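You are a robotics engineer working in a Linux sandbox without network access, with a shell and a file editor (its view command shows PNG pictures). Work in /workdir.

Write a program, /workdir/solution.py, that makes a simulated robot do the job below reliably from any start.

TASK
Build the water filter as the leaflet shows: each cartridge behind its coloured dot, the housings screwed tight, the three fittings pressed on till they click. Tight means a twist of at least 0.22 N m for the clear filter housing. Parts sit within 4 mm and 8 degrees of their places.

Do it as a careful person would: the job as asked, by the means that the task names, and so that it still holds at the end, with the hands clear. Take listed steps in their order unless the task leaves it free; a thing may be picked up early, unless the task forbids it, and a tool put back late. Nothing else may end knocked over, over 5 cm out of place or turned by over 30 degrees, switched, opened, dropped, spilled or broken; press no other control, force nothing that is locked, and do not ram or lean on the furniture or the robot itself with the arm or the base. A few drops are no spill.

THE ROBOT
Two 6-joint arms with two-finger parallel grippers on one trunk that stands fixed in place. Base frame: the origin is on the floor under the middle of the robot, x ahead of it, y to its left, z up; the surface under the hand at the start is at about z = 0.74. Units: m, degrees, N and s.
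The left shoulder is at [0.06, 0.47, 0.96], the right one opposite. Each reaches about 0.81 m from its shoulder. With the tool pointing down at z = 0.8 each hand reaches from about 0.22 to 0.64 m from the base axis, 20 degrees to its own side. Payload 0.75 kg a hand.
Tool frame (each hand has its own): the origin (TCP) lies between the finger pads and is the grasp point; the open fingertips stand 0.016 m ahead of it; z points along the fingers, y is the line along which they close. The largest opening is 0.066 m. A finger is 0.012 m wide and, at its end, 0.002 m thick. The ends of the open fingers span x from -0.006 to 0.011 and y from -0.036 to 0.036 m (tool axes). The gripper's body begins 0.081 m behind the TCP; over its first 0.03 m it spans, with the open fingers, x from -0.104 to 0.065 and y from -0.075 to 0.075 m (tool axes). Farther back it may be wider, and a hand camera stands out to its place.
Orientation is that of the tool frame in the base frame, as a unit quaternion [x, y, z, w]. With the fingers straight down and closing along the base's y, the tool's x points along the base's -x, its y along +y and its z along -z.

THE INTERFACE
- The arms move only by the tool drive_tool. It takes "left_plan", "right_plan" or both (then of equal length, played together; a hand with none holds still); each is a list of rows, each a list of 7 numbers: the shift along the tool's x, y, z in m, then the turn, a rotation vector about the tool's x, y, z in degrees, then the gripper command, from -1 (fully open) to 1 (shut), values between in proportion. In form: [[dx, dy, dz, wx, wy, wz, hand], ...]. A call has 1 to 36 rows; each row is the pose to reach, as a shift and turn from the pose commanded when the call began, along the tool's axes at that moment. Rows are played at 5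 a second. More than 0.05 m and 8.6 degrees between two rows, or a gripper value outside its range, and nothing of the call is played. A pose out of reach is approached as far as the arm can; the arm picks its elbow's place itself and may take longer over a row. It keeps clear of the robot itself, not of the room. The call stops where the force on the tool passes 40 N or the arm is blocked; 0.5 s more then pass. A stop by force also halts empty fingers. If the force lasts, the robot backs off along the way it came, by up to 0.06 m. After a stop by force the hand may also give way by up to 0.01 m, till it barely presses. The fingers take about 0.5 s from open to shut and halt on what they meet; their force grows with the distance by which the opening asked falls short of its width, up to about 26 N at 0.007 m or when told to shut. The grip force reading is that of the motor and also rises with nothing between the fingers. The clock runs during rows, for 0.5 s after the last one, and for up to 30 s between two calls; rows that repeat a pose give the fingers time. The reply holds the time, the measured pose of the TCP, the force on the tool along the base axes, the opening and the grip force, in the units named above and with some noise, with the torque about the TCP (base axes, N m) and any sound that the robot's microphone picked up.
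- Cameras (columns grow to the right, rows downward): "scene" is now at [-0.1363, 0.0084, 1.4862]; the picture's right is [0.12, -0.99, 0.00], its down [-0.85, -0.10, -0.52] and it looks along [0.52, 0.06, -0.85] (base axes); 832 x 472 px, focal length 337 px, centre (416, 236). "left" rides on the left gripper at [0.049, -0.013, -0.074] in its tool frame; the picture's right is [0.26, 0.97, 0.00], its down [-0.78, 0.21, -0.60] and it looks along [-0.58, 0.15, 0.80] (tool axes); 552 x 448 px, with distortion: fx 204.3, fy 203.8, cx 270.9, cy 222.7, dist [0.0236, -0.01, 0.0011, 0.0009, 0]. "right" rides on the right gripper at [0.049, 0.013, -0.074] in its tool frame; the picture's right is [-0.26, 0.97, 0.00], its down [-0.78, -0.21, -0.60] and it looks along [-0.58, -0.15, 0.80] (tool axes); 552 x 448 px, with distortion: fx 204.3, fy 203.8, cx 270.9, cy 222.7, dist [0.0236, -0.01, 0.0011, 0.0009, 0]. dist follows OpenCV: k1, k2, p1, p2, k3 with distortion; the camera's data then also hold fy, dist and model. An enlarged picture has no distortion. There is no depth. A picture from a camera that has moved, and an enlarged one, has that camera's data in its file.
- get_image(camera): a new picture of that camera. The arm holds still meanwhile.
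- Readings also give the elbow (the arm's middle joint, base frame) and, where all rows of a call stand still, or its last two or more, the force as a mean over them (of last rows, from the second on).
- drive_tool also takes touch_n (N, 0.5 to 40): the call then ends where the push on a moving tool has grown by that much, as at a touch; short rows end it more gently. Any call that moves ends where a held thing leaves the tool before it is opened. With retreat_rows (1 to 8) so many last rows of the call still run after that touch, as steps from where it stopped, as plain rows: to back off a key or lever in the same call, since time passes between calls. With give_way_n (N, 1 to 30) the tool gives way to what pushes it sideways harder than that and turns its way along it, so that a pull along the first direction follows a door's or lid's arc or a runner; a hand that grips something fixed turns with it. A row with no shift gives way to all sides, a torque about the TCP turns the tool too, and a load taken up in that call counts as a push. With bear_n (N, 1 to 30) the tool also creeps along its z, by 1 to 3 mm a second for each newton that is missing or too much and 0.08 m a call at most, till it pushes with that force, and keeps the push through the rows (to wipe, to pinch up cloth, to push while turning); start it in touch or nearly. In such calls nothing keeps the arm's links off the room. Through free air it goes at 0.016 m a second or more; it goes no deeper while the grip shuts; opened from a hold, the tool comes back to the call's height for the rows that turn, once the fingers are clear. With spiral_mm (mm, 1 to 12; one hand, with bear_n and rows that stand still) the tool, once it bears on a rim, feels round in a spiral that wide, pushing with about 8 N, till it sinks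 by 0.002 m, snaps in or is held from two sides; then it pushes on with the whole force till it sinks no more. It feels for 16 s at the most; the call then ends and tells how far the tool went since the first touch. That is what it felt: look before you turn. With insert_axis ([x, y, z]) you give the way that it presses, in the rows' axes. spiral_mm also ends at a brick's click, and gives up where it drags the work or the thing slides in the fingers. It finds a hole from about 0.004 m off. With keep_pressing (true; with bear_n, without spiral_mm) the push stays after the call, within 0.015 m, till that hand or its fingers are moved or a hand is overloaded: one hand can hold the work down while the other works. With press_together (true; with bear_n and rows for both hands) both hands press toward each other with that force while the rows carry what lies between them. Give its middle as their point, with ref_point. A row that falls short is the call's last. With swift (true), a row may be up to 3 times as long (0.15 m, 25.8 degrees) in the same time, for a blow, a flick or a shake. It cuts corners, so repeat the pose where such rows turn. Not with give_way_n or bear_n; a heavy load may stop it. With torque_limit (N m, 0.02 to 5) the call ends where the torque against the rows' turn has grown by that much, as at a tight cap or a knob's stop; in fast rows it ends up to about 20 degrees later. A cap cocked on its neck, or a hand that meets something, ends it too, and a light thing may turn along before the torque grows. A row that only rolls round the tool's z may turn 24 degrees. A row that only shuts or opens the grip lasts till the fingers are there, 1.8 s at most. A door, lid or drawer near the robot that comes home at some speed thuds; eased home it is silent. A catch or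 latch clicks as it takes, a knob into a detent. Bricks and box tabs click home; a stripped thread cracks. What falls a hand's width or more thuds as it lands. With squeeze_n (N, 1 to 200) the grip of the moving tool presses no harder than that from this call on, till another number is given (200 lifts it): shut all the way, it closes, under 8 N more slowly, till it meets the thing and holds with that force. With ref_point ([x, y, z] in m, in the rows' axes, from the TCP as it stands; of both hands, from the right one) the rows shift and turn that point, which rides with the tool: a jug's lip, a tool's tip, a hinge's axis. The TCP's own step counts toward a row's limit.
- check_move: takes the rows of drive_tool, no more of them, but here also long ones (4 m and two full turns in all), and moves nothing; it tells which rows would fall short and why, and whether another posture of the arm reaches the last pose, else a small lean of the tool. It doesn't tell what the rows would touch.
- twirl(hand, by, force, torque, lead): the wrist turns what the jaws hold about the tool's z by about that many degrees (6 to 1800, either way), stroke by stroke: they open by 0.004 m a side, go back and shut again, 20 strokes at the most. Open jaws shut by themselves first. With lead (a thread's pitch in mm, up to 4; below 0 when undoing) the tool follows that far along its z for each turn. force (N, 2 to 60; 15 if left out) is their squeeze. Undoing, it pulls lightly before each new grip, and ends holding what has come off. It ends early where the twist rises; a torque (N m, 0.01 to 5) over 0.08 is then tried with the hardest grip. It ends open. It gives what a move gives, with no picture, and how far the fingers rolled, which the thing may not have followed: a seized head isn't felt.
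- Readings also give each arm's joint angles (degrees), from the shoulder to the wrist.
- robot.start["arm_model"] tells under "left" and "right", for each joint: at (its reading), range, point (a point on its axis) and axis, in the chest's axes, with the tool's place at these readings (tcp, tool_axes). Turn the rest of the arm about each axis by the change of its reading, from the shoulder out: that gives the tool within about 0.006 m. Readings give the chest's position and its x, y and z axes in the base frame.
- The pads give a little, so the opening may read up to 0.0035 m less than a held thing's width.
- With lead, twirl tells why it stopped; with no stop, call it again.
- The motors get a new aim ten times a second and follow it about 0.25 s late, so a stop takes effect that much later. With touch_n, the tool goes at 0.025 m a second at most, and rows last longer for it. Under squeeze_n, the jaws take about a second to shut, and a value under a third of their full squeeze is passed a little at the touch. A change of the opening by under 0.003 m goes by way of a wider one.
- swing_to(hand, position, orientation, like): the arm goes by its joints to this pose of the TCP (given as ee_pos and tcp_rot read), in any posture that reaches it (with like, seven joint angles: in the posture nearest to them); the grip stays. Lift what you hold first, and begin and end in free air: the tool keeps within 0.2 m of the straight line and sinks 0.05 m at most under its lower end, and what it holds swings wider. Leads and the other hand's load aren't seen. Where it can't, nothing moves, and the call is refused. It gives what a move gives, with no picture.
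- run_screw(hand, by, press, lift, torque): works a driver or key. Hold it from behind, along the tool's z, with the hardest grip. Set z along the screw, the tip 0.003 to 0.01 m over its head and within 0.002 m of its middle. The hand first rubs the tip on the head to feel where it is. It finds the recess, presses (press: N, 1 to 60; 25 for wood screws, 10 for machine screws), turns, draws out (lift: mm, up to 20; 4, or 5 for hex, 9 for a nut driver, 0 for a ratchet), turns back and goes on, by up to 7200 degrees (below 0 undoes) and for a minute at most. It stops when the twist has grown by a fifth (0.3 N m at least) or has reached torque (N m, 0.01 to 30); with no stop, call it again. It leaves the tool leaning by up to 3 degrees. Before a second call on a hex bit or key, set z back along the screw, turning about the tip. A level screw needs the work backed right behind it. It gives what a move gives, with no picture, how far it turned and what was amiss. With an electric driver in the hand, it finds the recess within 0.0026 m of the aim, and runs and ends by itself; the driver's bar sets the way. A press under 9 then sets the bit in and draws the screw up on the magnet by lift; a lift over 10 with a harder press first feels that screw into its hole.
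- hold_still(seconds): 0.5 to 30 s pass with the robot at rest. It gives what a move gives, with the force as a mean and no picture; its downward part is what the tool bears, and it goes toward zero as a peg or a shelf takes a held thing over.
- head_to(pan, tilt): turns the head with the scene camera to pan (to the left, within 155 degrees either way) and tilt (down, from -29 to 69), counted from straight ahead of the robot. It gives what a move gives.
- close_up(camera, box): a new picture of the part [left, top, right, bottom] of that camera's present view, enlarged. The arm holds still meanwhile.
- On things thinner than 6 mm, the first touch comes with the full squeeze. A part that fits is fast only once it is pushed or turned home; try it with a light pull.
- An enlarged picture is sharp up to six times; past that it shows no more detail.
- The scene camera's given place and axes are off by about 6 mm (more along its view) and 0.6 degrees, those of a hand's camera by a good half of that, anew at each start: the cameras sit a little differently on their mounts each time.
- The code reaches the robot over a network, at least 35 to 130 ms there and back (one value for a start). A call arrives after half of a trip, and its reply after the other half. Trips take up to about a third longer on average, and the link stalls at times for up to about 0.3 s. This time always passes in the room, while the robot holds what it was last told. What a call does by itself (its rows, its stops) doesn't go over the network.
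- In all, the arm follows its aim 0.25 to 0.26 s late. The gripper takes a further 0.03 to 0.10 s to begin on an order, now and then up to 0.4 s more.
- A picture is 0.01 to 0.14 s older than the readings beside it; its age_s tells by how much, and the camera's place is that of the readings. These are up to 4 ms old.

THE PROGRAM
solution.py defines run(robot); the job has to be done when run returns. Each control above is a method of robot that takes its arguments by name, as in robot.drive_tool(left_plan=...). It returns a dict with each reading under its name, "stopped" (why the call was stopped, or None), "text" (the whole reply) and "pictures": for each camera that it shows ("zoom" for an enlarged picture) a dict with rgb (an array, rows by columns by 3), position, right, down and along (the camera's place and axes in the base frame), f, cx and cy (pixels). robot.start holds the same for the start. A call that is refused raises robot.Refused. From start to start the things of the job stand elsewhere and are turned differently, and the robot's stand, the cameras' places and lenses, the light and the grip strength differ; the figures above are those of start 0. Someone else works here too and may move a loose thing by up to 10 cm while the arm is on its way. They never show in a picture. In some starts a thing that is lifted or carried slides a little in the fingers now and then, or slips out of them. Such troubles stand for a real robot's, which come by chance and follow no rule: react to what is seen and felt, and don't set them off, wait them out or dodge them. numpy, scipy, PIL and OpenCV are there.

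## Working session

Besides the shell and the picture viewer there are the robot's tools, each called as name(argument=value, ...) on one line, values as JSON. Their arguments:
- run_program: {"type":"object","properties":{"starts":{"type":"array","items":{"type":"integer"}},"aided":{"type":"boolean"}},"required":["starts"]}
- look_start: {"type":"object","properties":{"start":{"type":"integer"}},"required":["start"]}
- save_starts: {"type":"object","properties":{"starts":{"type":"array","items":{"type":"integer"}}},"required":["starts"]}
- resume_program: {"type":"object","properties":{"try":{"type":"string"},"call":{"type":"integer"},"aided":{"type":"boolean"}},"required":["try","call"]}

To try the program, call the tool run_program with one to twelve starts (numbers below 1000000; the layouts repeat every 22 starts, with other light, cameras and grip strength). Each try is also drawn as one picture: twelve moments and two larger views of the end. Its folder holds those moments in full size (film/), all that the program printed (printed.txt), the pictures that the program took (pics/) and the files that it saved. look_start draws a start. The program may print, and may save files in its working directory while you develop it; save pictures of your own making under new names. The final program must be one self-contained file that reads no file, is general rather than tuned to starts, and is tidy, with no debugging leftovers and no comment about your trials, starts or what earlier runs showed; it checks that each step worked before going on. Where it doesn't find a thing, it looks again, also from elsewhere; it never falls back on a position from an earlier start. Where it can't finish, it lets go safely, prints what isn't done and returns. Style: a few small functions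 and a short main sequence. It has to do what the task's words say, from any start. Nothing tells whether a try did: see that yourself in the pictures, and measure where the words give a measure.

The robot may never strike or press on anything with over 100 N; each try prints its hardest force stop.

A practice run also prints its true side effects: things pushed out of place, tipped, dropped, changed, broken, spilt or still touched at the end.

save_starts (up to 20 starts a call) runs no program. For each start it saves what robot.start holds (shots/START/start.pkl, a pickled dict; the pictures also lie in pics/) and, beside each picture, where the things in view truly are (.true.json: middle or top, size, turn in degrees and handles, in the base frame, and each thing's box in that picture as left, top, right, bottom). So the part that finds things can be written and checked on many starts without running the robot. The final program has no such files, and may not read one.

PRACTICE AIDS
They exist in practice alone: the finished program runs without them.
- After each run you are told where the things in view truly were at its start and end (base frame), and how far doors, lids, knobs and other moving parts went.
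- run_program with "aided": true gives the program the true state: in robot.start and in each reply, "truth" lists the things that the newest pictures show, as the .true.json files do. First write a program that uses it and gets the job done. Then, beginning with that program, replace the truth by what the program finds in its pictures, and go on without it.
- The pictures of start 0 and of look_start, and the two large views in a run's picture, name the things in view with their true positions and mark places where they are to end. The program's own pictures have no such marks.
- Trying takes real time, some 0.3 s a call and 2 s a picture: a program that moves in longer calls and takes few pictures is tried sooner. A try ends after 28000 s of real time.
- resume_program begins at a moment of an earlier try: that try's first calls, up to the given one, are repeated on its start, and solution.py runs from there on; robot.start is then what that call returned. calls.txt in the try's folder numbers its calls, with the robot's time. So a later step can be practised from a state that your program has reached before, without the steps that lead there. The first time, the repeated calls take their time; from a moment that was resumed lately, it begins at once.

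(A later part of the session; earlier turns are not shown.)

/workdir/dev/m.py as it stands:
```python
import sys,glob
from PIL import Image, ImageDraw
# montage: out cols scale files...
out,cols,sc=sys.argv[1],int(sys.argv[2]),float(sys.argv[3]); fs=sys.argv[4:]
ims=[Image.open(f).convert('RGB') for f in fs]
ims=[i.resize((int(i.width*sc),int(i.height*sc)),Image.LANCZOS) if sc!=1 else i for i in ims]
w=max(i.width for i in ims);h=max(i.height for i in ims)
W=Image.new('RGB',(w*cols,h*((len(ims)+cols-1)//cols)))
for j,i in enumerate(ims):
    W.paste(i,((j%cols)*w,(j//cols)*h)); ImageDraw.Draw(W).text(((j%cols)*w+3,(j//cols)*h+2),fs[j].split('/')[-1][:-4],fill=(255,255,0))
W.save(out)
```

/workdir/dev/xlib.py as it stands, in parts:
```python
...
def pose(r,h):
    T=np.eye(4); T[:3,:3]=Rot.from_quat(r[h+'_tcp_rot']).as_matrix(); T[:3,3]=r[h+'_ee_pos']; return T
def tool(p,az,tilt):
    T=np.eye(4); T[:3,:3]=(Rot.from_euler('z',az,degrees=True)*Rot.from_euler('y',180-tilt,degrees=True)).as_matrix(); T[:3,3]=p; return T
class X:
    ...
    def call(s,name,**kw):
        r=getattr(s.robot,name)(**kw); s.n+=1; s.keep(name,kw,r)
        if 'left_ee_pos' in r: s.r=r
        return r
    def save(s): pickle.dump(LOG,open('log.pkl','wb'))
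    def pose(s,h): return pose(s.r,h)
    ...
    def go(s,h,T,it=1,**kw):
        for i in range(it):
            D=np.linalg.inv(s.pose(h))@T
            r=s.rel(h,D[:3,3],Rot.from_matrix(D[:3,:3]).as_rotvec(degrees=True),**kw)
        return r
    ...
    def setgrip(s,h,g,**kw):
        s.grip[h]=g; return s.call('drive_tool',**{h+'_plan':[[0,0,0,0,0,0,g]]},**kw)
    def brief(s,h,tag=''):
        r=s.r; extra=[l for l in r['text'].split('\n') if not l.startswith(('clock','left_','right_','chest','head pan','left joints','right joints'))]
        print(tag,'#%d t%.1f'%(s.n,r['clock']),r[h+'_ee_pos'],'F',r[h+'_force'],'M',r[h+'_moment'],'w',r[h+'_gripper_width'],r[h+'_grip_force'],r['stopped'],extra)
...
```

View /workdir/pics/a.png

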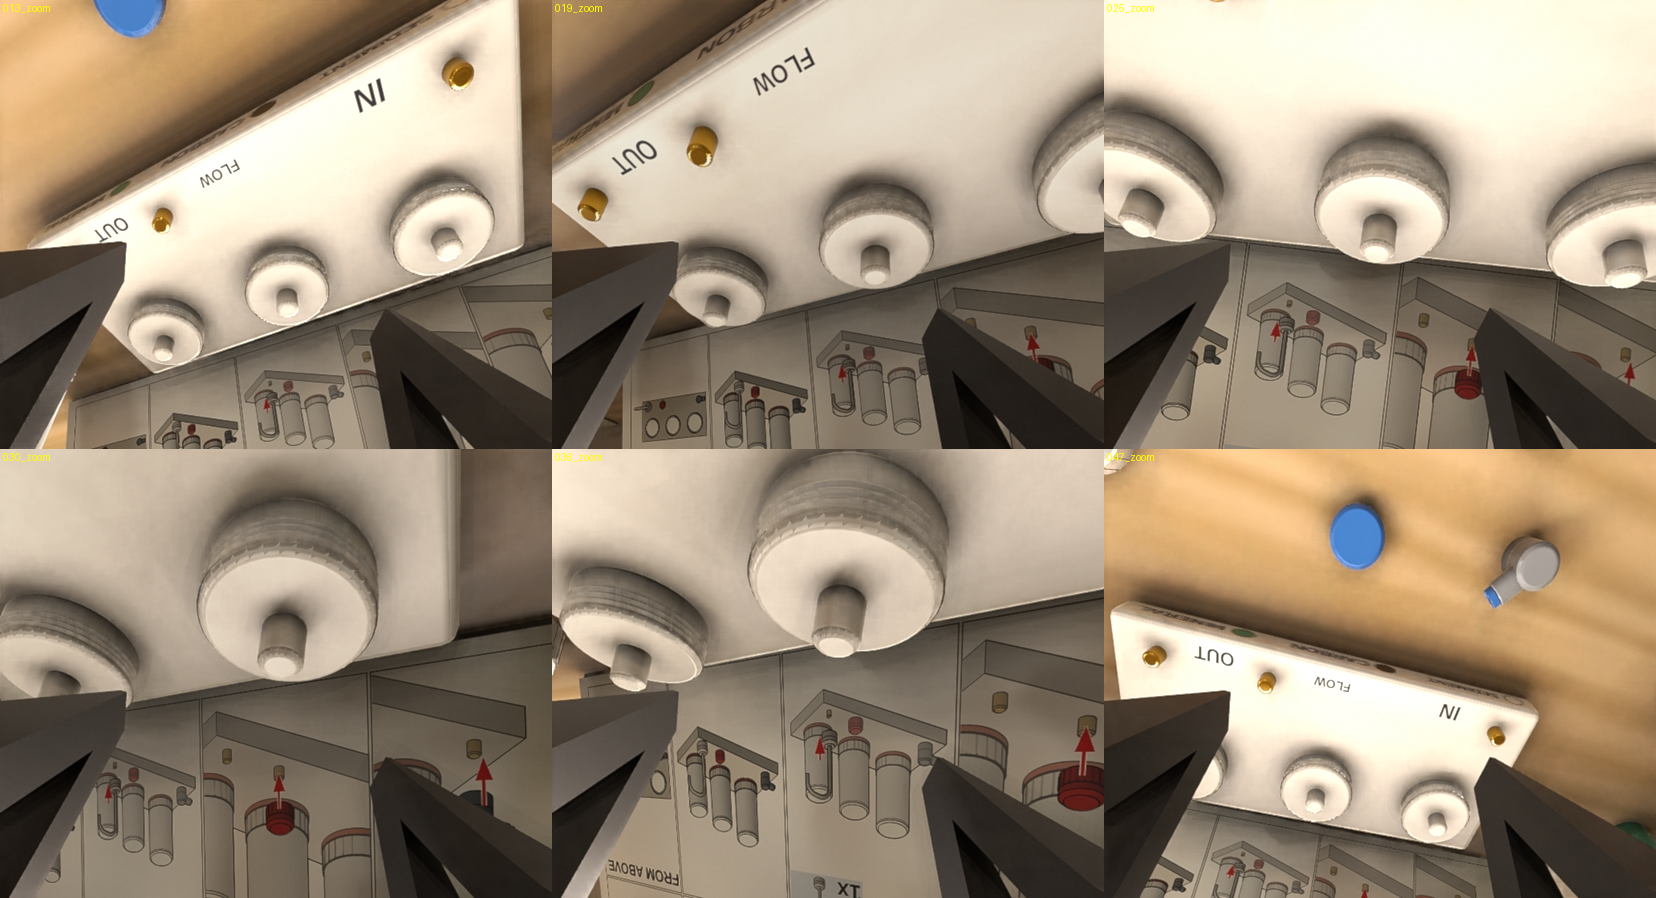

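```bash
cd /workdir; cat > dev/vis0.py <<'EOF'
import numpy as np, cv2, json, pickle
from scipy.spatial.transform import Rotation as Rot
from scipy.ndimage import map_coordinates
from scipy.optimize import least_squares
from PIL import Image
def load(f):
    c=json.load(open(f[:-4]+'.json')); c['rgb']=np.array(Image.open(f).convert('RGB')); return c
def campose(c):
    T=np.eye(4); T[:3,:3]=Rot.from_matrix(np.array([c['right'],c['down'],c['along']]).T).as_matrix(); T[:3,3]=c['position']; return T
def twist(v):
    T=np.eye(4); T[:3,:3]=Rot.from_rotvec(v[3:]).as_matrix(); T[:3,3]=v[:3]; return T
def proj(c,Tco,P):
    Q=P@Tco[:3,:3].T+Tco[:3,3]
    x=Q[:,:2]/np.maximum(Q[:,2:],1e-3)
    if 'dist' in c:
        k1,k2,p1,p2,_=c['dist']; r2=np.minimum((x**2).sum(1,keepdims=True),4); a,b=x[:,:1],x[:,1:]
        x=x*(1+k1*r2+k2*r2*r2)+np.hstack([2*p1*a*b+p2*(r2+2*a*a),p1*(r2+2*b*b)+2*p2*a*b])
    return x*[c['f'],c.get('fy',c['f'])]+[c['cx'],c['cy']]
EOF
cat > dev/ba1.py <<'EOF'
import sys; sys.path.insert(0,'dev')
from vis0 import *
# manual points: pegs (left,mid,right), stubs (in,flow,out) tops
D='runs/005_start0/pics/'
pts={'013':{0:(451,251),1:(288,310),2:(163,353),3:(460,76),4:(162,223),6:(521,250),7:(27,245)},
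'019':{1:(875-552,276),2:(716-552,319),4:(702-552,158),5:(590-552,212)},
'025':{0:(1626-1104,279),1:(1377-1104,254),2:(1135-1104,229)},
'047':{0:(1437-1104,831-448),1:(1314-1104,807-448),3:(1497-1104,738-448),4:(1266-1104,685-448),5:(1152-1104,658-448),7:(1113-1104,607-448),8:(1537-1104,714-448),6:(1466-1104,848-448)}}
M=np.array([[.02,.0825,.055],[.02,0,.055],[.02,-.0825,.055],[-.043,.1,.037],[-.043,-.04,.037],[-.043,-.1,.037],[.059,.124,.025],[-.059,-.124,.025],[-.059,.124,.025]])
B=twist([0.507,0.076,0.74,0,0,np.radians(1)])
for k,p in pts.items():
    c=load(D+k+'_zoom.png'); C=campose(c); ids=list(p); uv=np.array([p[i] for i in ids],float)
    f=lambda v: np.r_[(proj(c,np.linalg.inv(C@twist(v))@B,M[ids])-uv).ravel(),v[:3]/0.02,v[3:]/0.1]
    s=least_squares(f,np.zeros(6)); print(k,'dp',(C[:3,:3]@s.x[:3]*1000).round(1),'dr',np.degrees(C[:3,:3]@s.x[3:]).round(2),s.fun[:-6].round(1))
EOF
python3 dev/ba1.py
```

```text
013 dp [-1.  -3.2  4.4] dr [ 1.35 -0.33  0.19] [-1.6 -0.6 -0.8 -1.7 -2.   0.3  1.3  1.1  1.  -1.   1.2 -0.4  0.3  2.1]
019 dp [-11.9  -0.6  -3.3] dr [ 0.68 -3.88 -0.09] [ 0.1  0.4 -0.5 -0.6  0.  -0.7  0.3  0.9]
025 dp [-4.1 -2.8  3. ] dr [ 1.19  0.08 -0.75] [-0.   0.1  0.  -0.2 -0.   0.1]
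047 dp [-2.  -2.3  2.2] dr [ 1.04 -0.88  0.02] [ 0.9 -2.3  0.4 -1.9 -0.2  0.3 -0.2 -0.8  0.5 -0.3 -1.3  2.   1.5  1.
 -2.1  2. ]
```

```bash
cd /workdir; cat >> dev/xlib.py <<'EOF'
def zoom_at(x,cam,p,rad):
    """close-up round a world point"""
    r=x.r; c0=x.robot.start['pictures'][cam]
    C=np.eye(4); C[:3,:3]=np.array([c0['right'],c0['down'],c0['along']]).T; C[:3,3]=c0['position']
    if cam!='scene': C=x.pose(cam)@np.linalg.inv(pose(x.robot.start,cam))@C
    q=(np.linalg.inv(C)@np.r_[p,1])[:3]; u=q[:2]/q[2]*c0['f']+[c0['cx'],c0['cy']]; H,W=c0['rgb'].shape[:2]
    h=min(max(rad/q[2]*c0['f'],H/12),H/2); w=h*W/H
    u=np.clip(u,[w,h],[W-w,H-h])
    return x.call('close_up',camera=cam,box=[int(v) for v in (u[0]-w,u[1]-h,u[0]+w,u[1]+h)])
EOF
cat > dev/e2.py <<'EOF'
def show(x,h,p,z,az,zc,rad,name,bottom):
    o='left' if h=='right' else 'right'; s=1 if h=='left' else -1
    x.go(h,tool([p[0],p[1],1.0],az,0)); x.go(h,tool([p[0],p[1],z+0.04],az,0),it=2); x.go(h,tool([p[0],p[1],z],az,0),it=2,step=0.01)
    x.setgrip(h,1); x.brief(h,'grip '+name)
    zoom_at(x,h,[p[0],p[1],z],0.05)
    x.go(h,tool([p[0],p[1],1.02],az,0)); x.brief(h,'lifted')
    up=z-0.74
    x.go(h,tool([0.33,0.05*s,1.06+up],0,0),it=2); x.brief(h,'shown')
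    x.go(o,tool([0.33,-0.02*s,1.01],90*s,75),it=2)
    zoom_at(x,o,[0.33,0.05*s,1.06],bottom)
    x.go(h,tool([0.33,0.05*s+s*(0.12 if zc>0.03 else 0),0.96+up-zc+ (0.0 if zc>0.03 else 0.0)],0,0),it=2)
    zoom_at(x,o,x.pose(h)[:3,3]-[0,0,up-zc],rad)
    x.go(o,tool([0.30,-0.25*s,1.05],60*s,30))
    x.go(h,tool([p[0],p[1],1.02],az,0)); x.go(h,tool([p[0],p[1],z+0.01],az,0),it=2); x.go(h,tool([p[0],p[1],z],az,0),step=0.004)
    x.setgrip(h,-1); x.go(h,tool([p[0],p[1],1.02],az,0))
def run(robot):
    x=X(robot)
    try:
        x.go('right',tool([0.28,-0.38,1.05],20,0))
        x.go('left',tool([0.5,0.0,0.95],-45,45)); x.go('left',tool([0.53,0.0,0.87],-45,45),it=2)
        x.call('close_up',camera='left',box=[205,135,297,210])
        x.go('left',tool([0.45,0.1,1.0],-45,30))
        show(x,'left',[0.42,0.304],0.825,-30,0.05,0.07,'cart',0.03)
        show(x,'left',[0.315,0.142],0.757,-40,0.006,0.02,'cap',0.03)
        show(x,'left',[0.302,0.236],0.757,-40,0.003,0.04,'ring',0.04)
        show(x,'left',[0.385,0.151],0.762,-36,0.015,0.025,'elbow',0.03)
        x.go('left',tool([0.30,0.3,1.05],-30,0))
        show(x,'right',[0.369,-0.066],0.85,40,0.062,0.085,'housing',0.04)
        show(x,'right',[0.386,-0.186],0.758,0,0.01,0.02,'knob',0.03)
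    finally: x.save()
EOF
cat dev/xlib.py dev/e2.py > solution.py
```

```text
(no output)
```

run_program(starts=[0], aided=true)

```text
start 0: the program ran to its end; ended at 198 s after 145 calls; force stops 0; side effects: none; picture: runs/006_start0/film.png
truly, at the start (base frame, m): water filter base middle [0.507, 0.076, 0.767], turned -89.0 degrees; orange sealing ring middle [0.347, 0.317, 0.743], turned 85.0 degrees; white cartridge middle [0.546, 0.245, 0.79], turned 0.0 degrees; blue end piece middle [0.315, 0.142, 0.746], turned 149.0 degrees; orange sealing ring middle [0.302, 0.236, 0.743], turned 93.0 degrees; black cartridge middle [0.42, 0.304, 0.79], turned 93.0 degrees; blue end piece middle [0.285, -0.016, 0.746], turned 125.0 degrees; orange sealing ring middle [0.311, 0.068, 0.743], turned 18.0 degrees; green cartridge middle [0.539, 0.34, 0.79], turned 69.0 degrees; blue end piece middle [0.388, 0.069, 0.746], turned 65.0 degrees; clear filter housing middle [0.529, -0.134, 0.802], turned -172.0 degrees; clear filter housing middle [0.504, -0.244, 0.802], turned 126.0 degrees; clear filter housing middle [0.369, -0.066, 0.802], turned 66.0 degrees; grey inlet elbow middle [0.382, 0.153, 0.755], turned 144.0 degrees; red flow knob middle [0.386, -0.186, 0.75], turned -17.0 degrees; swan neck spout middle [0.3, -0.173, 0.81], turned -85.0 degrees
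truly, at the end (base frame, m): water filter base middle [0.507, 0.076, 0.767], turned -89.0 degrees; orange sealing ring middle [0.347, 0.317, 0.743], turned 85.0 degrees; white cartridge middle [0.546, 0.245, 0.79], turned 0.0 degrees; blue end piece middle [0.314, 0.142, 0.746], turned 147.0 degrees; orange sealing ring middle [0.303, 0.236, 0.743], turned 93.0 degrees; black cartridge middle [0.422, 0.303, 0.79], turned 93.0 degrees; blue end piece middle [0.285, -0.016, 0.746], turned 125.0 degrees; orange sealing ring middle [0.311, 0.068, 0.743], turned 18.0 degrees; green cartridge middle [0.539, 0.34, 0.79], turned 69.0 degrees; blue end piece middle [0.388, 0.069, 0.746], turned 65.0 degrees; clear filter housing middle [0.529, -0.134, 0.802], turned -172.0 degrees; clear filter housing middle [0.504, -0.244, 0.802], turned 126.0 degrees; clear filter housing middle [0.367, -0.066, 0.802], turned 66.0 degrees; grey inlet elbow middle [0.383, 0.153, 0.755], turned 144.0 degrees; red flow knob middle [0.456, -0.163, 0.75], turned -21.0 degrees; swan neck spout middle [0.3, -0.173, 0.81], turned -85.0 degrees
grip cart #12 t16.9 [0.419, 0.3035, 0.8236] F [0.0, 0.5, 6.4] M [-0.03, 0.14, -0.02] w 0.0335 26.0 None []
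lifted #14 t19.0 [0.4191, 0.3053, 1.0066] F [0.5, 0.2, -2.1] M [-0.05, 0.0, 0.02] w 0.0335 25.7 None []
shown #16 t22.6 [0.3401, 0.0835, 1.1364] F [-0.7, 0.7, -1.2] M [-0.05, -0.02, 0.02] w 0.0335 26.1 None ['left hand out of reach, approached as far as the arm can: row 1 (row 1: joint 5 at its end (1 is at the shoulder); short by 0.016 m and 2.0 degrees)']
grip cap #35 t49.7 [0.3112, 0.1383, 0.757] F [-2.3, -0.8, 6.6] M [-0.08, 0.16, -0.01] w 0.0269 26.3 None []
lifted #37 t52.2 [0.3171, 0.1468, 1.005] F [1.4, -0.9, -0.8] M [0.0, -0.04, -0.01] w 0.0269 26.7 None []
shown #39 t55.0 [0.3307, 0.049, 1.0799] F [-1.0, 1.4, -0.5] M [-0.01, -0.02, -0.03] w 0.0269 26.2 None []
grip ring #58 t80.2 [0.3015, 0.2366, 0.7572] F [-1.6, 2.1, 12.2] M [-0.28, 0.28, -0.03] w 0.0568 26.3 None []
lifted #60 t82.7 [0.3015, 0.2373, 1.0087] F [-0.3, -1.0, -1.8] M [-0.04, -0.05, -0.01] w 0.0568 26.1 None []
shown #62 t85.5 [0.3298, 0.0485, 1.0818] F [0.2, -0.4, 0.5] M [0.02, -0.02, 0.0] w 0.0568 26.1 None []
grip elbow #81 t111.5 [0.3841, 0.1508, 0.7613] F [0.3, 0.4, 2.3] M [0.03, 0.04, 0.03] w 0.0195 26.6 None []
lifted #83 t114.0 [0.3841, 0.1521, 1.0036] F [0.9, -0.5, -0.2] M [-0.04, -0.08, 0.05] w 0.0195 25.8 None []
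shown #85 t116.7 [0.3307, 0.0468, 1.0787] F [1.6, -3.2, 1.3] M [0.07, 0.01, 0.04] w 0.0195 26.0 None []
grip housing #105 t144.6 [0.3702, -0.0671, 0.8488] F [0.8, 0.2, 7.7] M [-0.22, -0.04, 0.0] w 0.0544 26.0 None []
lifted #107 t146.4 [0.3694, -0.0656, 1.0056] F [0.0, -2.4, -1.5] M [0.06, -0.03, 0.0] w 0.0544 26.1 None []
shown #109 t148.8 [0.3456, -0.0589, 1.102] F [0.8, -0.1, -0.3] M [-0.01, -0.01, 0.02] w 0.0544 25.6 None ['right hand out of reach, approached as far as the arm can: row 1 (row 1: the arm is stretched; short by 0.016 m and 4.0 degrees)']
grip knob #128 t175.2 [0.3871, -0.1862, 0.7569] F [0.6, 0.4, 0.6] M [0.02, 0.08, 0.01] w 0.0002 19.4 None []
lifted #130 t177.7 [0.386, -0.1868, 1.0041] F [0.5, 0.2, -1.1] M [0.0, -0.03, 0.02] w 0.0002 19.5 None []
shown #132 t180.3 [0.3297, -0.049, 1.0831] F [0.4, 0.5, 1.1] M [-0.08, 0.02, 0.01] w 0.0002 19.4 None []
```

```bash
cd /workdir; F=($(ls runs/006_start0/pics/*zoom.png)); echo ${#F[@]}; python3 dev/m.py pics/a.png 4 0.8 ${F[@]:0:12}; python3 dev/m.py pics/b.png 4 0.8 ${F[@]:12:8}
```

```text
19
```

View /workdir/pics/a.png

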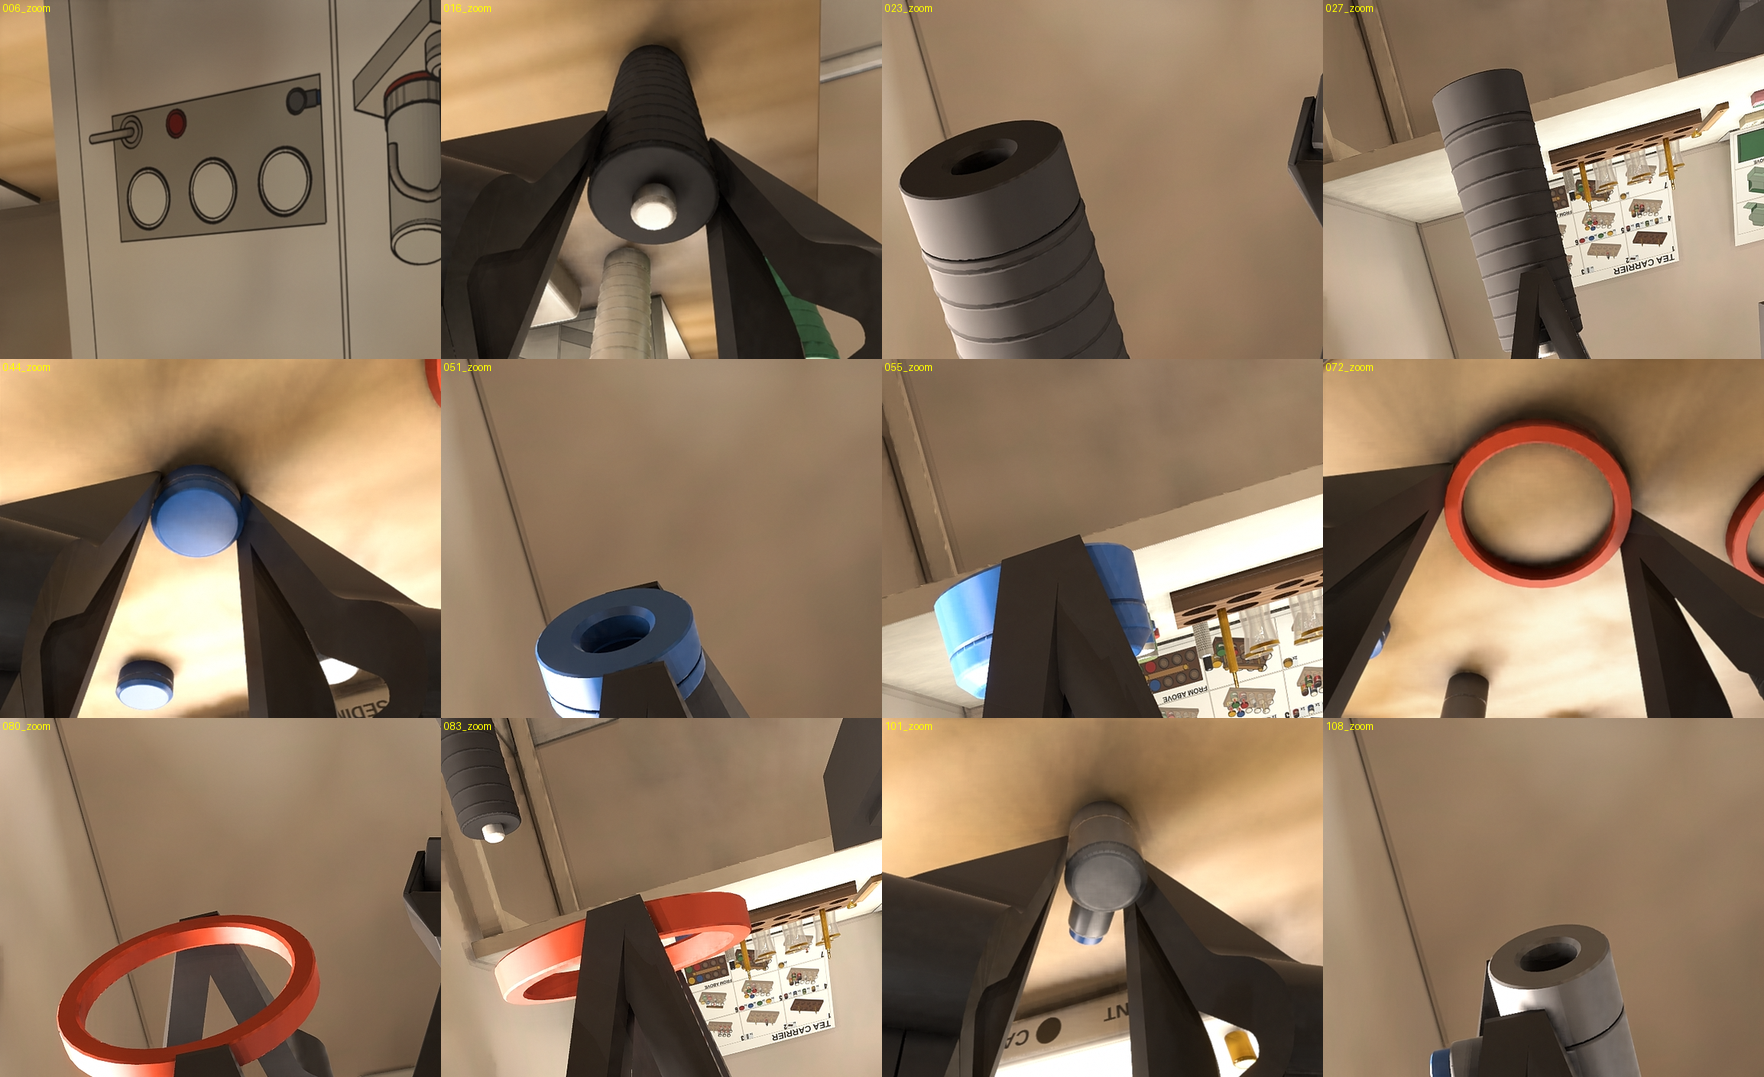

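View /workdir/pics/b.png

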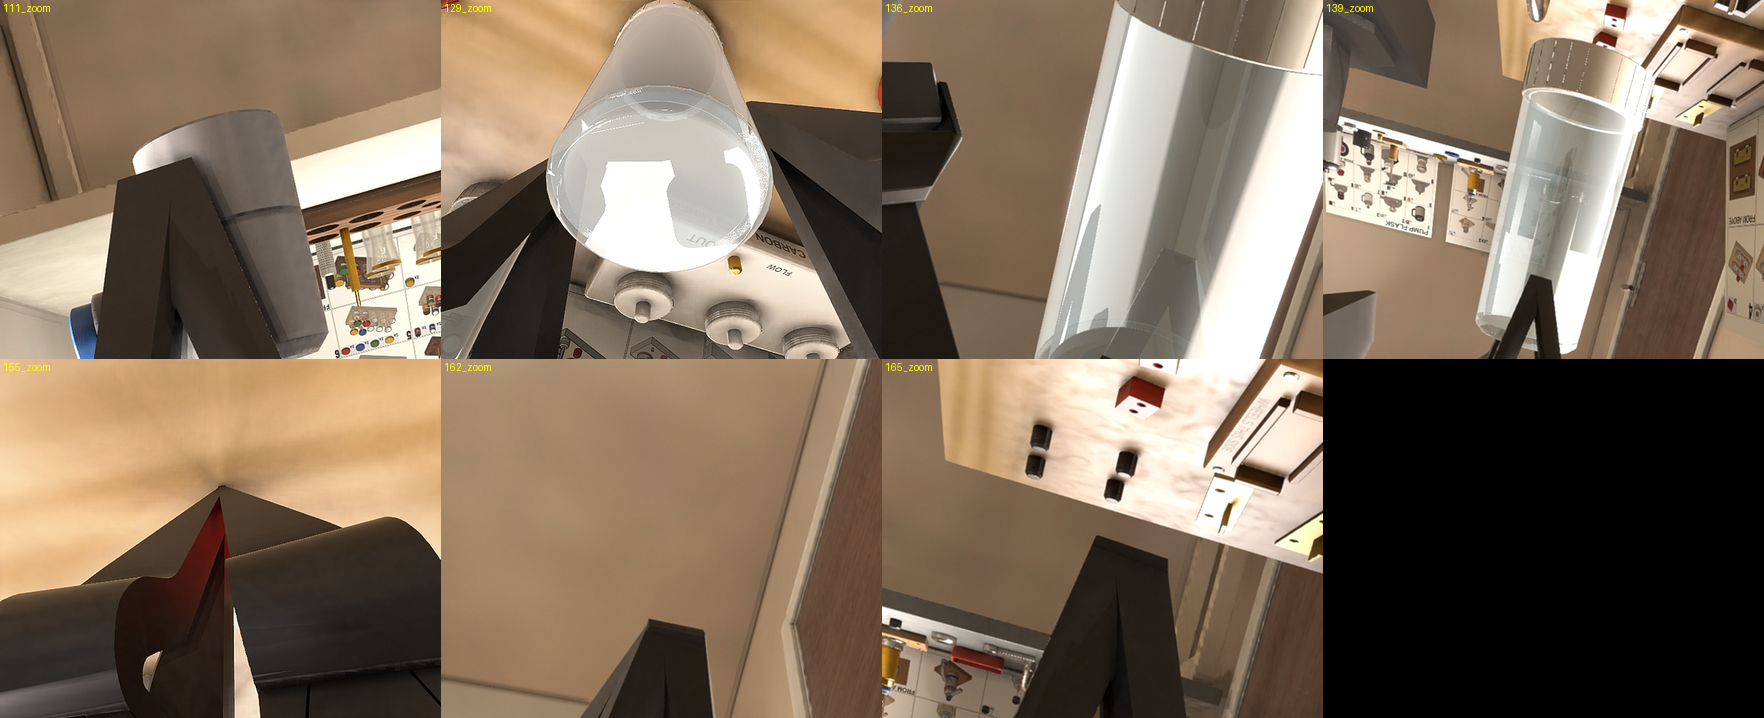

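```bash
cd /workdir; cat > dev/kin0.py <<'EOF'
import numpy as np, pickle
from scipy.spatial.transform import Rotation as Rot
np.set_printoptions(precision=2,suppress=True,linewidth=170)
J=[0,1,3,4,5,6]
def pose(r,h):
    T=np.eye(4); T[:3,:3]=Rot.from_quat(r[h+'_tcp_rot']).as_matrix(); T[:3,3]=r[h+'_ee_pos']; return T
class Kin:
    def __init__(s,start,h):
        m=start['arm_model'][h]; s.q0=np.radians(np.array(m['at'])[J]); s.p=np.array(m['point'])[J]+start['chest position']; s.a=np.array(m['axis'])[J]; s.a/=np.linalg.norm(s.a,axis=1)[:,None]
        s.T0=np.eye(4); s.T0[:3,:3]=Rot.from_matrix(np.array(m['tool_axes']).T).as_matrix(); s.T0[:3,3]=np.array(m['tcp'])+start['chest position']
    def fk(s,q):
        T=np.eye(4); ax=[];pt=[]
        for a,p,d in zip(s.a,s.p,q-s.q0):
            ax.append(T[:3,:3]@a); pt.append(T[:3,:3]@p+T[:3,3])
            M=np.eye(4); M[:3,:3]=Rot.from_rotvec(a*d).as_matrix(); M[:3,3]=p-M[:3,:3]@p; T=T@M
        T=T@s.T0; ax=np.array(ax)
        return T,np.vstack([np.cross(ax,T[:3,3]-np.array(pt)).T,ax.T])
    def ik(s,T,q):
        q=q.copy()
        for i in range(20):
            F,Jm=s.fk(q); e=np.r_[T[:3,3]-F[:3,3],Rot.from_matrix(T[:3,:3]@F[:3,:3].T).as_rotvec()]
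            q+=np.linalg.solve(Jm.T@Jm+1e-7*np.eye(6),Jm.T@e)
            if np.abs(e).max()<1e-6: break
        return q
def row(r):
    T=np.eye(4); T[:3,:3]=Rot.from_rotvec(r[3:6],degrees=True).as_matrix(); T[:3,3]=r[:3]; return T
EOF
cat > dev/an1.py <<'EOF'
import sys; sys.path.insert(0,'dev')
from kin0 import *
L=pickle.load(open(sys.argv[1],'rb')); h=sys.argv[2]; K=Kin(L[0],h); C=K.T0.copy(); qp=K.q0
for d in L[1:int(sys.argv[3])]:
    if d['call']=='drive_tool' and h+'_plan' in d['kw']:
        C=C@row(d['kw'][h+'_plan'][-1]); qr=np.radians(np.array(d[h+'_joint angles'])[J]); qm=K.ik(pose(d,h),qr); qc=K.ik(C,qm); F,Jm=K.fk(qm)
        tau=Jm.T@np.r_[d[h+'_force'],d[h+'_moment']]
        print(d['n'],'dq',np.degrees(qm-qp),'cmd-meas',np.degrees(qc-qm),'tau',tau,'xyz',(C[:3,3]-F[:3,3])*1000); qp=qm
EOF
python3 dev/an1.py runs/005_start0/log.pkl left 60
```

```text
3 dq [ -0.14  15.6   -7.8    0.02  -8.12 -39.94] cmd-meas [-0.21  0.34 -0.27 -0.07 -0.65 -0.17] tau [ 0.04  0.06  0.89  0.02  0.73 -0.02] xyz [ 3.86 -0.73 -1.45]
4 dq [-0.22  0.37 -0.33  0.04 -0.92 -0.23] cmd-meas [-0.18  0.34 -0.27 -0.09 -0.39 -0.15] tau [0.11 0.24 1.21 0.05 0.88 0.01] xyz [ 3.07 -0.24 -1.41]
5 dq [-0.04  0.11 -0.14  0.    0.03 -0.04] cmd-meas [-0.11  0.21 -0.11 -0.12 -0.17 -0.09] tau [ 0.4  -0.32  0.5   0.2   0.62  0.01] xyz [ 1.67  0.36 -1.22]
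8 dq [  2.8    8.1   -3.36  -0.61 -14.13   2.71] cmd-meas [ 0.14  0.31 -0.15 -0.24 -0.55  0.51] tau [-0.1   0.26  0.93 -0.01  0.64  0.01] xyz [ 1.28 -2.   -1.7 ]
9 dq [ 0.15  0.4  -0.55 -0.12 -0.2   0.82] cmd-meas [ 0.25 -0.01  0.41 -0.25 -0.77  0.3 ] tau [ 0.27  0.44  1.14  0.12  0.77 -0.01] xyz [-0.6 -1.6 -1.7]
10 dq [ 0.07  0.1   0.27 -0.12 -0.58  0.12] cmd-meas [ 0.29 -0.44  0.7  -0.15 -0.41 -0.02] tau [-0.21 -0.53 -0.93 -0.12 -0.48 -0.03] xyz [-2.7  -0.6   0.39]
13 dq [  0.02   0.17   9.43  -1.67 -24.88   0.54] cmd-meas [-0.06  0.41  0.43  0.08 -0.44 -0.05] tau [-0.11 -0.83 -0.58 -0.01 -0.13  0.  ] xyz [-0.89  1.43 -6.12]
14 dq [-0.28  0.79  0.03  0.16 -0.6   0.05] cmd-meas [-0.12  0.41  0.21  0.16  0.1  -0.14] tau [ 0.37 -0.17 -0.13  0.06  0.   -0.01] xyz [-1.03  2.15 -5.52]
15 dq [-0.01  0.13  0.1   0.14  0.75 -0.18] cmd-meas [-0.17  0.27 -0.1   0.1  -0.12 -0.05] tau [ 0.44  0.27  0.95  0.02  0.51 -0.07] xyz [ 1.28  0.75 -1.91]
18 dq [  3.66   5.38  -4.74 -24.26   2.36  49.05] cmd-meas [ 0.24  0.31 -0.02 -0.81 -0.27  1.  ] tau [-0.08 -0.52  0.48  0.06  0.45  0.02] xyz [-0.14 -1.39 -2.04]
19 dq [ 0.33  0.09 -0.08 -1.19 -0.09  1.35] cmd-meas [ 0.3   0.27  0.16 -0.49 -0.34  0.65] tau [-0.48 -0.14  0.4   0.01  0.4   0.06] xyz [-1.73 -1.8  -2.95]
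20 dq [ 0.12  0.05 -0.1   0.    0.07 -0.02] cmd-meas [ 0.25  0.17  0.45 -0.17 -0.48  0.31] tau [ 0.17 -0.49  0.16 -0.    0.18 -0.02] xyz [-2.73 -1.19 -3.86]
23 dq [-14.4   -5.7   18.13  32.1  -24.48 -61.23] cmd-meas [ 0.1  -1.38  0.71 -0.16 -0.76  0.37] tau [-0.29  0.76 -0.43 -0.08 -0.27 -0.05] xyz [ 0.61 -1.12 10.71]
24 dq [-0.04 -1.71  0.63  0.84 -0.72 -0.58] cmd-meas [ 0.01 -1.36  0.48 -1.53 -0.3   1.69] tau [ 0.22  0.64 -0.59  0.01 -0.33 -0.01] xyz [ 1.51  0.79 10.96]
25 dq [ 0.06 -0.08  0.09 -2.9   0.36  3.27] cmd-meas [-0.14 -1.26  0.14  0.05 -0.19 -0.31] tau [-0.02  0.92  0.04 -0.02 -0.13 -0.01] xyz [ 2.79 -0.2  11.87]
28 dq [ 6.3   4.29 -5.57 -1.46 -9.9   1.99] cmd-meas [ 0.01  0.31 -0.36  1.07 -0.24 -1.18] tau [ 0.46  0.16  0.55 -0.02  0.29 -0.04] xyz [ 1.16 -1.68 -0.26]
29 dq [ 0.04  1.74 -0.89  2.29 -0.05 -1.99] cmd-meas [ 0.11  0.14 -0.04  0.33 -0.2  -0.5 ] tau [-0.57 -0.37  0.42  0.    0.17  0.03] xyz [-0.49 -1.22 -0.76]
30 dq [-0.02  0.02 -0.02  0.07  0.03 -0.35] cmd-meas [ 0.22 -0.04  0.32 -0.54 -0.2   0.6 ] tau [-0.42 -0.54 -0.2  -0.   -0.02  0.01] xyz [-2.29 -0.81 -1.17]
33 dq [  5.8    4.37 -17.51  -3.78  13.5    4.44] cmd-meas [-0.06  0.44 -0.6   0.29  0.05 -0.39] tau [ 0.34  0.4   1.22  0.02  0.64 -0.01] xyz [ 1.68 -1.15 -0.84]
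34 dq [-0.19  0.77 -1.63  0.61  0.98 -0.78] cmd-meas [-0.16  0.2   0.04  0.17 -0.66 -0.24] tau [ 0.12  0.51  1.17 -0.05  0.57 -0.05] xyz [ 1.98  0.35 -0.93]
35 dq [-0.04 -0.05  0.15 -0.16 -0.58  0.15] cmd-meas [-0.21  0.01  0.54  0.22 -0.79 -0.25] tau [ 0.56 -1.35 -1.14  0.07 -0.43  0.01] xyz [ 1.18  1.95 -2.04]
38 dq [  2.23  -4.54 -10.19  -0.32  60.64  46.99] cmd-meas [-0.2  -1.25 -0.12  0.39  0.38  0.21] tau [-0.12  1.03  0.57 -0.02 -0.03  0.01] xyz [ 0.56  0.16 12.18]
39 dq [-0.04 -0.39 -1.39  0.33  1.77  0.37] cmd-meas [-0.17 -1.76  0.03  0.44  0.01  0.14] tau [ 0.09  0.61  0.06 -0.   -0.31 -0.04] xyz [ 0.68 -0.68 16.2 ]
40 dq [-0.02 -0.61 -0.3   0.29  0.09  0.06] cmd-meas [-0.11 -1.69  0.51  0.19 -0.46 -0.  ] tau [ 0.41  0.3  -0.61  0.16 -0.68  0.  ] xyz [ 0.52 -0.07 13.03]
43 dq [ -0.04  -7.    10.35  -0.09  -3.72 -89.78] cmd-meas [ 0.14 -1.53  0.78 -0.02 -0.42 -0.21] tau [ 0.46 -0.49 -1.42  0.15 -0.93  0.01] xyz [-1.73  0.23  9.41]
44 dq [ 0.16  0.01  0.64 -0.22 -0.41 -0.13] cmd-meas [ 0.22 -1.42  0.47 -0.02  0.01 -0.29] tau [-0.17  0.11 -1.27 -0.05 -1.06 -0.02] xyz [-2.39 -0.2   9.98]
45 dq [ 0.12 -0.19  0.28 -0.21  0.37 -0.17] cmd-meas [ 0.19 -1.12 -0.11  0.2   0.05 -0.2 ] tau [-0.    1.16  0.46 -0.02 -0.2   0.02] xyz [-1.2  -2.19 10.38]
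48 dq [ -9.39  -5.82  13.79  13.19 -24.47   4.06] cmd-meas [ 0.   -1.28  0.45  0.45 -0.41  0.16] tau [ 0.28 -0.29 -1.17  0.1  -0.68 -0.04] xyz [-0.68 -0.87  9.65]
49 dq [-0.01 -0.36  0.88  0.28 -1.04  0.47] cmd-meas [-0.11 -1.14  0.16  0.11  0.08  0.24] tau [-0.01 -0.24 -1.15  0.06 -0.69  0.  ] xyz [0.22 0.71 9.42]
50 dq [ 0.01 -0.01 -0.02 -0.24  0.69  0.43] cmd-meas [-0.24 -0.99 -0.11  0.   -0.12 -0.11] tau [ 0.01  0.18 -0.15  0.05 -0.2   0.02] xyz [2.71 0.72 9.81]
53 dq [ 13.85  -2.64 -13.67 -13.38  32.14   0.05] cmd-meas [-0.11 -0.79 -0.47  0.05  0.37 -0.36] tau [ 0.2   0.31  0.25  0.09  0.   -0.02] xyz [0.47 0.56 8.95]
54 dq [ 0.    0.   -0.78 -0.1   0.91 -0.4 ] cmd-meas [-0.12 -0.53 -0.21  0.53  0.02 -0.39] tau [-0.34  0.06  0.45 -0.11  0.31  0.04] xyz [-0.54 -0.73  5.45]
56 dq [ 0.02  0.   -0.2   0.56 -0.22 89.2 ] cmd-meas [-0.16 -0.29  0.26  0.51 -0.12  0.37] tau [-0.05 -0.67 -0.66 -0.06 -0.2  -0.01] xyz [-0.84  0.32  0.97]
57 dq [-0.02 -0.1   0.55  0.22  0.01  1.12] cmd-meas [-0.19  0.06  0.18  0.29 -0.27  0.  ] tau [ 0.18  0.43  0.58  0.06  0.29 -0.01] xyz [ 0.63  0.08 -1.43]
```

```bash
cd /workdir; cat > dev/vis1.py <<'EOF'
from vis0 import *
from scipy.ndimage import gaussian_filter1d
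def turned(profile,eye,n=48,at=(0,0)):
    """edge points/tangents of a solid of revolution; profile rows (r,z,crease) from the top down"""
    pr=np.array(profile,float); e=eye-[at[0],at[1],0]; d=np.hypot(e[0],e[1]); phi=np.arctan2(e[1],e[0])
    a=phi+np.arange(n)*2*np.pi/n; u=np.c_[np.cos(a),np.sin(a),0*a]; t=np.c_[-np.sin(a),np.cos(a),0*a]
    nr,nz=-np.diff(pr[:,1]),np.diff(pr[:,0])
    face=nr[:,None]*(u@e-pr[:-1,:1])+(nz*(e[2]-pr[:-1,1]))[:,None]>0
    face=np.vstack([np.full(n,e[2]>pr[0,1]),face,np.full(n,e[2]<pr[-1,1])])
    P=[];T=[];ID=[]
    for k,(r,z,cr) in enumerate(pr):
        m=(face[k]!=face[k+1])|(face[k]&(cr>0))
        if cr<0: continue
        P.append(u[m]*r+[0,0,z]);T.append(t[m]); ID+= [k]*m.sum()
    for j in range(len(pr)-1):
        if abs(nr[j])<1e-9: continue
        c=(pr[j,0]-nz[j]*(e[2]-pr[j,1])/nr[j])/d
        m=int(np.hypot(nr[j],nz[j])/(pr[j,0]*2*np.pi/n))
        if abs(c)<1 and m>0:
            for s in(1,-1):
                b=phi+s*np.arccos(c); A,B=[np.array([pr[i,0]*np.cos(b),pr[i,0]*np.sin(b),pr[i,1]]) for i in(j,j+1)]
                w=(np.arange(m)[:,None]+.5)/m; P.append(A+(B-A)*w); T.append(np.tile(s*(B-A)/np.linalg.norm(B-A),(m,1))); ID+=[10+j]*m
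    return np.vstack(P)+[at[0],at[1],0],np.vstack(T),np.array(ID)
def hidden(P,eye,cyls):
    out=np.zeros(len(P),bool); D=eye-P
    for x,y,r,z0,z1 in cyls:
        q=P[:,:2]-[x,y]; a=(D[:,:2]**2).sum(1); b=(q*D[:,:2]).sum(1); disc=b*b-a*((q**2).sum(1)-r*r)
        s=np.sqrt(np.maximum(disc,0)); t0,t1=(-b-s)/a,(-b+s)/a
        u0,u1=(z0-P[:,2])/D[:,2],(z1-P[:,2])/D[:,2]
        out|=(disc>0)&(np.maximum(np.maximum(t0,np.minimum(u0,u1)),1e-3)<np.minimum(np.minimum(t1,np.maximum(u0,u1)),1))
    return out
def profiles(img,uv,nrm,L):
    s=np.arange(-L-3,L+3.01,0.5); tan=nrm[:,::-1]*[1,-1]; acc=0
    for k in(-2,0,2):
        xy=(uv[:,None]+s[None,:,None]*nrm[:,None]+k*tan[:,None]).astype(np.float32)
        acc=acc+cv2.remap(img,xy[...,0],xy[...,1],cv2.INTER_LINEAR,borderMode=cv2.BORDER_REPLICATE)/3
    g=gaussian_filter1d(acc,1.6,axis=1,order=1)*2
    return s[6:-6],g[:,6:-6]
def find(img,uv,nrm,L):
    s,g=profiles(img,uv,nrm,L); m=np.linalg.norm(g,axis=2)
    pk=(m[:,1:-1]>=m[:,:-2])&(m[:,1:-1]>m[:,2:])
    sc=np.where(pk,np.sqrt(m[:,1:-1])*np.exp(-(s[1:-1]/L)**2),0); i=sc.argmax(1)+1; r=np.arange(len(m))
    a,b,c=m[r,i-1],m[r,i],m[r,i+1]
    return s[i]+0.25*(a-c)/np.minimum(a-2*b+c,-1e-9),np.where(sc.max(1)>0,b,0)
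def normals(c,T,P,Tn):
    uv=proj(c,T,P); d=proj(c,T,P+Tn*1e-4)-uv; d/=np.linalg.norm(d,axis=1)[:,None]+1e-12
    return uv,d[:,::-1]*[1,-1]
def inside(c,T,P,m=4):
    uv=proj(c,T,P); H,W=c['rgb'].shape[:2]
    return (uv[:,0]>m)&(uv[:,1]>m)&(uv[:,0]<W-m)&(uv[:,1]<H-m)&((P@T[2,:3]+T[2,3])>0.02)
EOF
cat > dev/ba2.py <<'EOF'
import sys; sys.path.insert(0,'dev')
from vis1 import *
np.set_printoptions(precision=2,suppress=True,linewidth=170)
names='H bx by bR bc bH pR pc sx sy1 sy2 sy3 sR sc sH ec'.split()
g0=np.array([25,20,82.5,22.5,1,41,5.5,1.5,-43,100,-40,-100,4.5,1,37,1.5])
def model(g,eye):
    H,bx,by,bR,bc,bH,pR,pc,sx,s1,s2,s3,sR,sc,sH,ec=g/1000; out=[]; cyl=[]
    for k,y in enumerate((by,0,-by)):
        P,T,I=turned([(bR-bc,bH,1),(bR,bH-bc,0),(bR,H,1)],eye,64,(bx,y)); out.append((P,T,I+100)); cyl.append((bx,y,bR-bc-3e-4,H,bH-2e-4))
        P,T,I=turned([(pR-pc,.055,1),(pR,.055-pc,0),(pR,bH,1)],eye,20,(bx,y)); out.append((P,T,I+200)); cyl.append((bx,y,pR-pc/2-3e-4,bH,.054))
    for y in(s1,s2,s3):
        P,T,I=turned([(sR-sc,sH,0),(sR,sH-sc,0),(sR,H,1)],eye,20,(sx,y)); out.append((P,T,I+300))
    for ax,half,other in((0,.06,.125),(1,.125,.06)):
        for s in(1,-1):
            w=np.linspace(-other+.005,other-.005,int(other*400)); P=np.zeros((len(w),3)); P[:,1-ax]=w
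            over=s*eye[ax]-half
            if over>0.01: continue
            if over+(eye[2]-H)<0: P[:,ax]=s*(half-ec);P[:,2]=H
            else: P[:,ax]=s*half;P[:,2]=H-ec
            out.append((P,np.tile(np.eye(3)[1-ax],(len(w),1)),np.full(len(w),400+ax*2+(s>0))))
    P,T,I=[np.concatenate(x) for x in zip(*out)]
    return P,T,I,cyl
B=twist([0.507,0.076,0.74,0,0,np.radians(1)])
fs=['runs/005_start0/pics/%s_zoom.png'%k for k in '008 013 019 025 030 036 047 053 058'.split()]+['runs/001_start0/pics/009_zoom.png']+['runs/005_start0/pics/%s_left.png'%k for k in '012 018 024 029 035'.split()]
cs=[load(f) for f in fs]; Ts=[]
for c in cs:
    c['img']=c['rgb'].astype(np.float32); C=campose(c)
    if c['f']<1000: C[:3,:3]=Rot.from_rotvec(np.radians([1.2,-0.5,0])).as_matrix()@C[:3,:3]; C[:3,3]+=[-.002,-.003,.003]
    else: C[:3,3]+=[-.01,-.0097,0]
    Ts.append(np.linalg.inv(C)@B)
    dark=(cv2.GaussianBlur(c['img'],(0,0),2).max(2)<75).astype(np.uint8); dark=cv2.morphologyEx(dark,cv2.MORPH_OPEN,np.ones((9,9)))
    c['mask']=cv2.dilate(dark,np.ones((11,11)))>0
g=g0.astype(float)
for it,L in enumerate([10,8,6,4,4,3,3,2,2,2]):
    rows=[];res=[];ws=[];ids=[]
    for k,(c,T) in enumerate(zip(cs,Ts)):
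        eye=np.linalg.inv(T)[:3,3]; P,Tn,I,cyl=model(g,eye); ok=inside(c,T,P)&~hidden(P,eye,cyl)
        uv,n=normals(c,T,P,Tn); q=uv[ok].astype(int); ok[ok]=~c['mask'][q[:,1],q[:,0]]
        uv,n=uv[ok],n[ok]; d,m=find(c['img'],uv,n,L)
        Jm=np.zeros((ok.sum(),len(g)+6*len(cs)))
        for j in range(len(g)):
            if it<4: continue
            for h in (1e-4,-1e-4):
                g2=g.copy(); g2[j]+=h; P2=model(g2,eye)[0]
                if len(P2)==len(P): Jm[:,j]=((proj(c,T,P2[ok])-uv)*n).sum(1)/h; break
        for j in range(6):
            v=np.zeros(6); v[j]=1e-6; Jm[:,len(g)+6*k+j]=((proj(c,T@twist(v),P[ok])-uv)*n).sum(1)/1e-6
        rows.append(Jm);res.append(d);ws.append(np.minimum(m/8,1));ids.append(I[ok]); c['dbg']=(uv,n,d,m)
    Jm,d,w0,I=np.vstack(rows),np.concatenate(res),np.concatenate(ws),np.concatenate(ids)
    pri=np.r_[np.full(len(g),1.),np.tile([1/.01]*3+[1/.02]*3,len(cs))]; x=np.zeros(Jm.shape[1])
    for _ in range(6):
        w=w0/(1+((d-Jm@x)/(L/4))**2); x=np.linalg.solve(Jm.T@(Jm*w[:,None])+np.diag(pri**2),Jm.T@(w*d))
    g+=x[:len(g)]; Ts=[T@twist(x[len(g)+6*k:][:6]) for k,T in enumerate(Ts)]
print(dict(zip(names,g.round(2).tolist())))
for i in np.unique(I): print(i,(I==i).sum(),'med %.2f mad %.2f'%(np.median(d[I==i]),np.median(abs(d[I==i]))),end=' | ')
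print()
for k,(c,T) in enumerate(zip(cs,Ts)):
    C=campose(c); Ct=B@np.linalg.inv(T); print(fs[k][-12:],(Ct[:3,3]-C[:3,3])*1000,Rot.from_matrix(Ct[:3,:3]@C[:3,:3].T).as_rotvec(degrees=True))
    im=cv2.resize(c['rgb'],None,fx=2,fy=2,interpolation=cv2.INTER_CUBIC)
    for p,n,dd,m in zip(*c['dbg']): cv2.circle(im,tuple((p*2+1).astype(int)),1,(0,200,0) if abs(dd)<1 and m>3 else (255,0,0),-1)
    Image.fromarray(im).save('pics/f%d.png'%k)
EOF
python3 dev/ba2.py; python3 dev/m.py pics/a.png 2 0.75 pics/f{1,2,4,5}.png
```

```text
{'H': 27.31, 'bx': 21.66, 'by': 83.31, 'bR': 22.79, 'bc': 0.54, 'bH': 42.55, 'pR': 5.81, 'pc': 1.34, 'sx': -42.42, 'sy1': 100.53, 'sy2': -40.13, 'sy3': -100.44, 'sR': 4.39, 'sc': 0.54, 'sH': 37.77, 'ec': 2.19}
100 2306 med -0.14 mad 0.52 | 101 897 med 0.22 mad 0.47 | 102 1123 med -0.19 mad 0.40 | 111 456 med -0.14 mad 0.97 | 200 720 med -0.25 mad 0.70 | 201 297 med -0.13 mad 0.54 | 202 346 med 0.31 mad 0.37 | 210 43 med 0.10 mad 0.72 | 211 454 med 0.11 mad 0.40 | 300 33 med -0.01 mad 0.17 | 301 253 med -0.05 mad 0.41 | 302 228 med 0.21 mad 0.25 | 311 356 med 0.04 mad 0.16 | 400 1 med -1.06 mad 1.06 | 401 441 med 0.00 mad 0.10 | 402 192 med -0.11 mad 0.25 | 403 159 med -0.03 mad 0.18 | 
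008_zoom.png [-3.78 -0.52  2.51] [ 1.18 -1.51 -0.23]
013_zoom.png [-4.6   0.17  0.94] [ 0.94 -1.77 -0.41]
019_zoom.png [-5.35  0.41 -0.06] [ 0.81 -1.87 -0.72]
025_zoom.png [ 1.29 -3.98  6.68] [0.89 1.76 0.26]
030_zoom.png [ 4.11 -5.69 11.83] [2.79 4.02 0.8 ]
036_zoom.png [ 4.88 -4.41  9.88] [1.58 4.79 0.33]
047_zoom.png [-5.53 -0.92  0.77] [ 0.9  -1.89 -0.17]
053_zoom.png [-2.75 -0.41  2.55] [ 0.77 -1.72 -0.26]
058_zoom.png [-4.46  1.11  0.68] [ 1.01 -1.75 -0.4 ]
009_zoom.png [-8.53 -2.3  -2.44] [-0.73 -0.11  0.19]
012_left.png [-3.25 -0.35  2.52] [ 1.04 -1.3  -0.34]
018_left.png [-4.18  0.33  1.05] [ 0.87 -1.4  -0.7 ]
024_left.png [-6.56 -1.23  0.25] [ 0.76 -1.84 -0.93]
029_left.png [ 5.14 -1.2   4.55] [ 1.26  1.81 -2.68]
035_left.png [ 6.8  -3.05 11.97] [ 2.35  5.6  -1.2 ]
```

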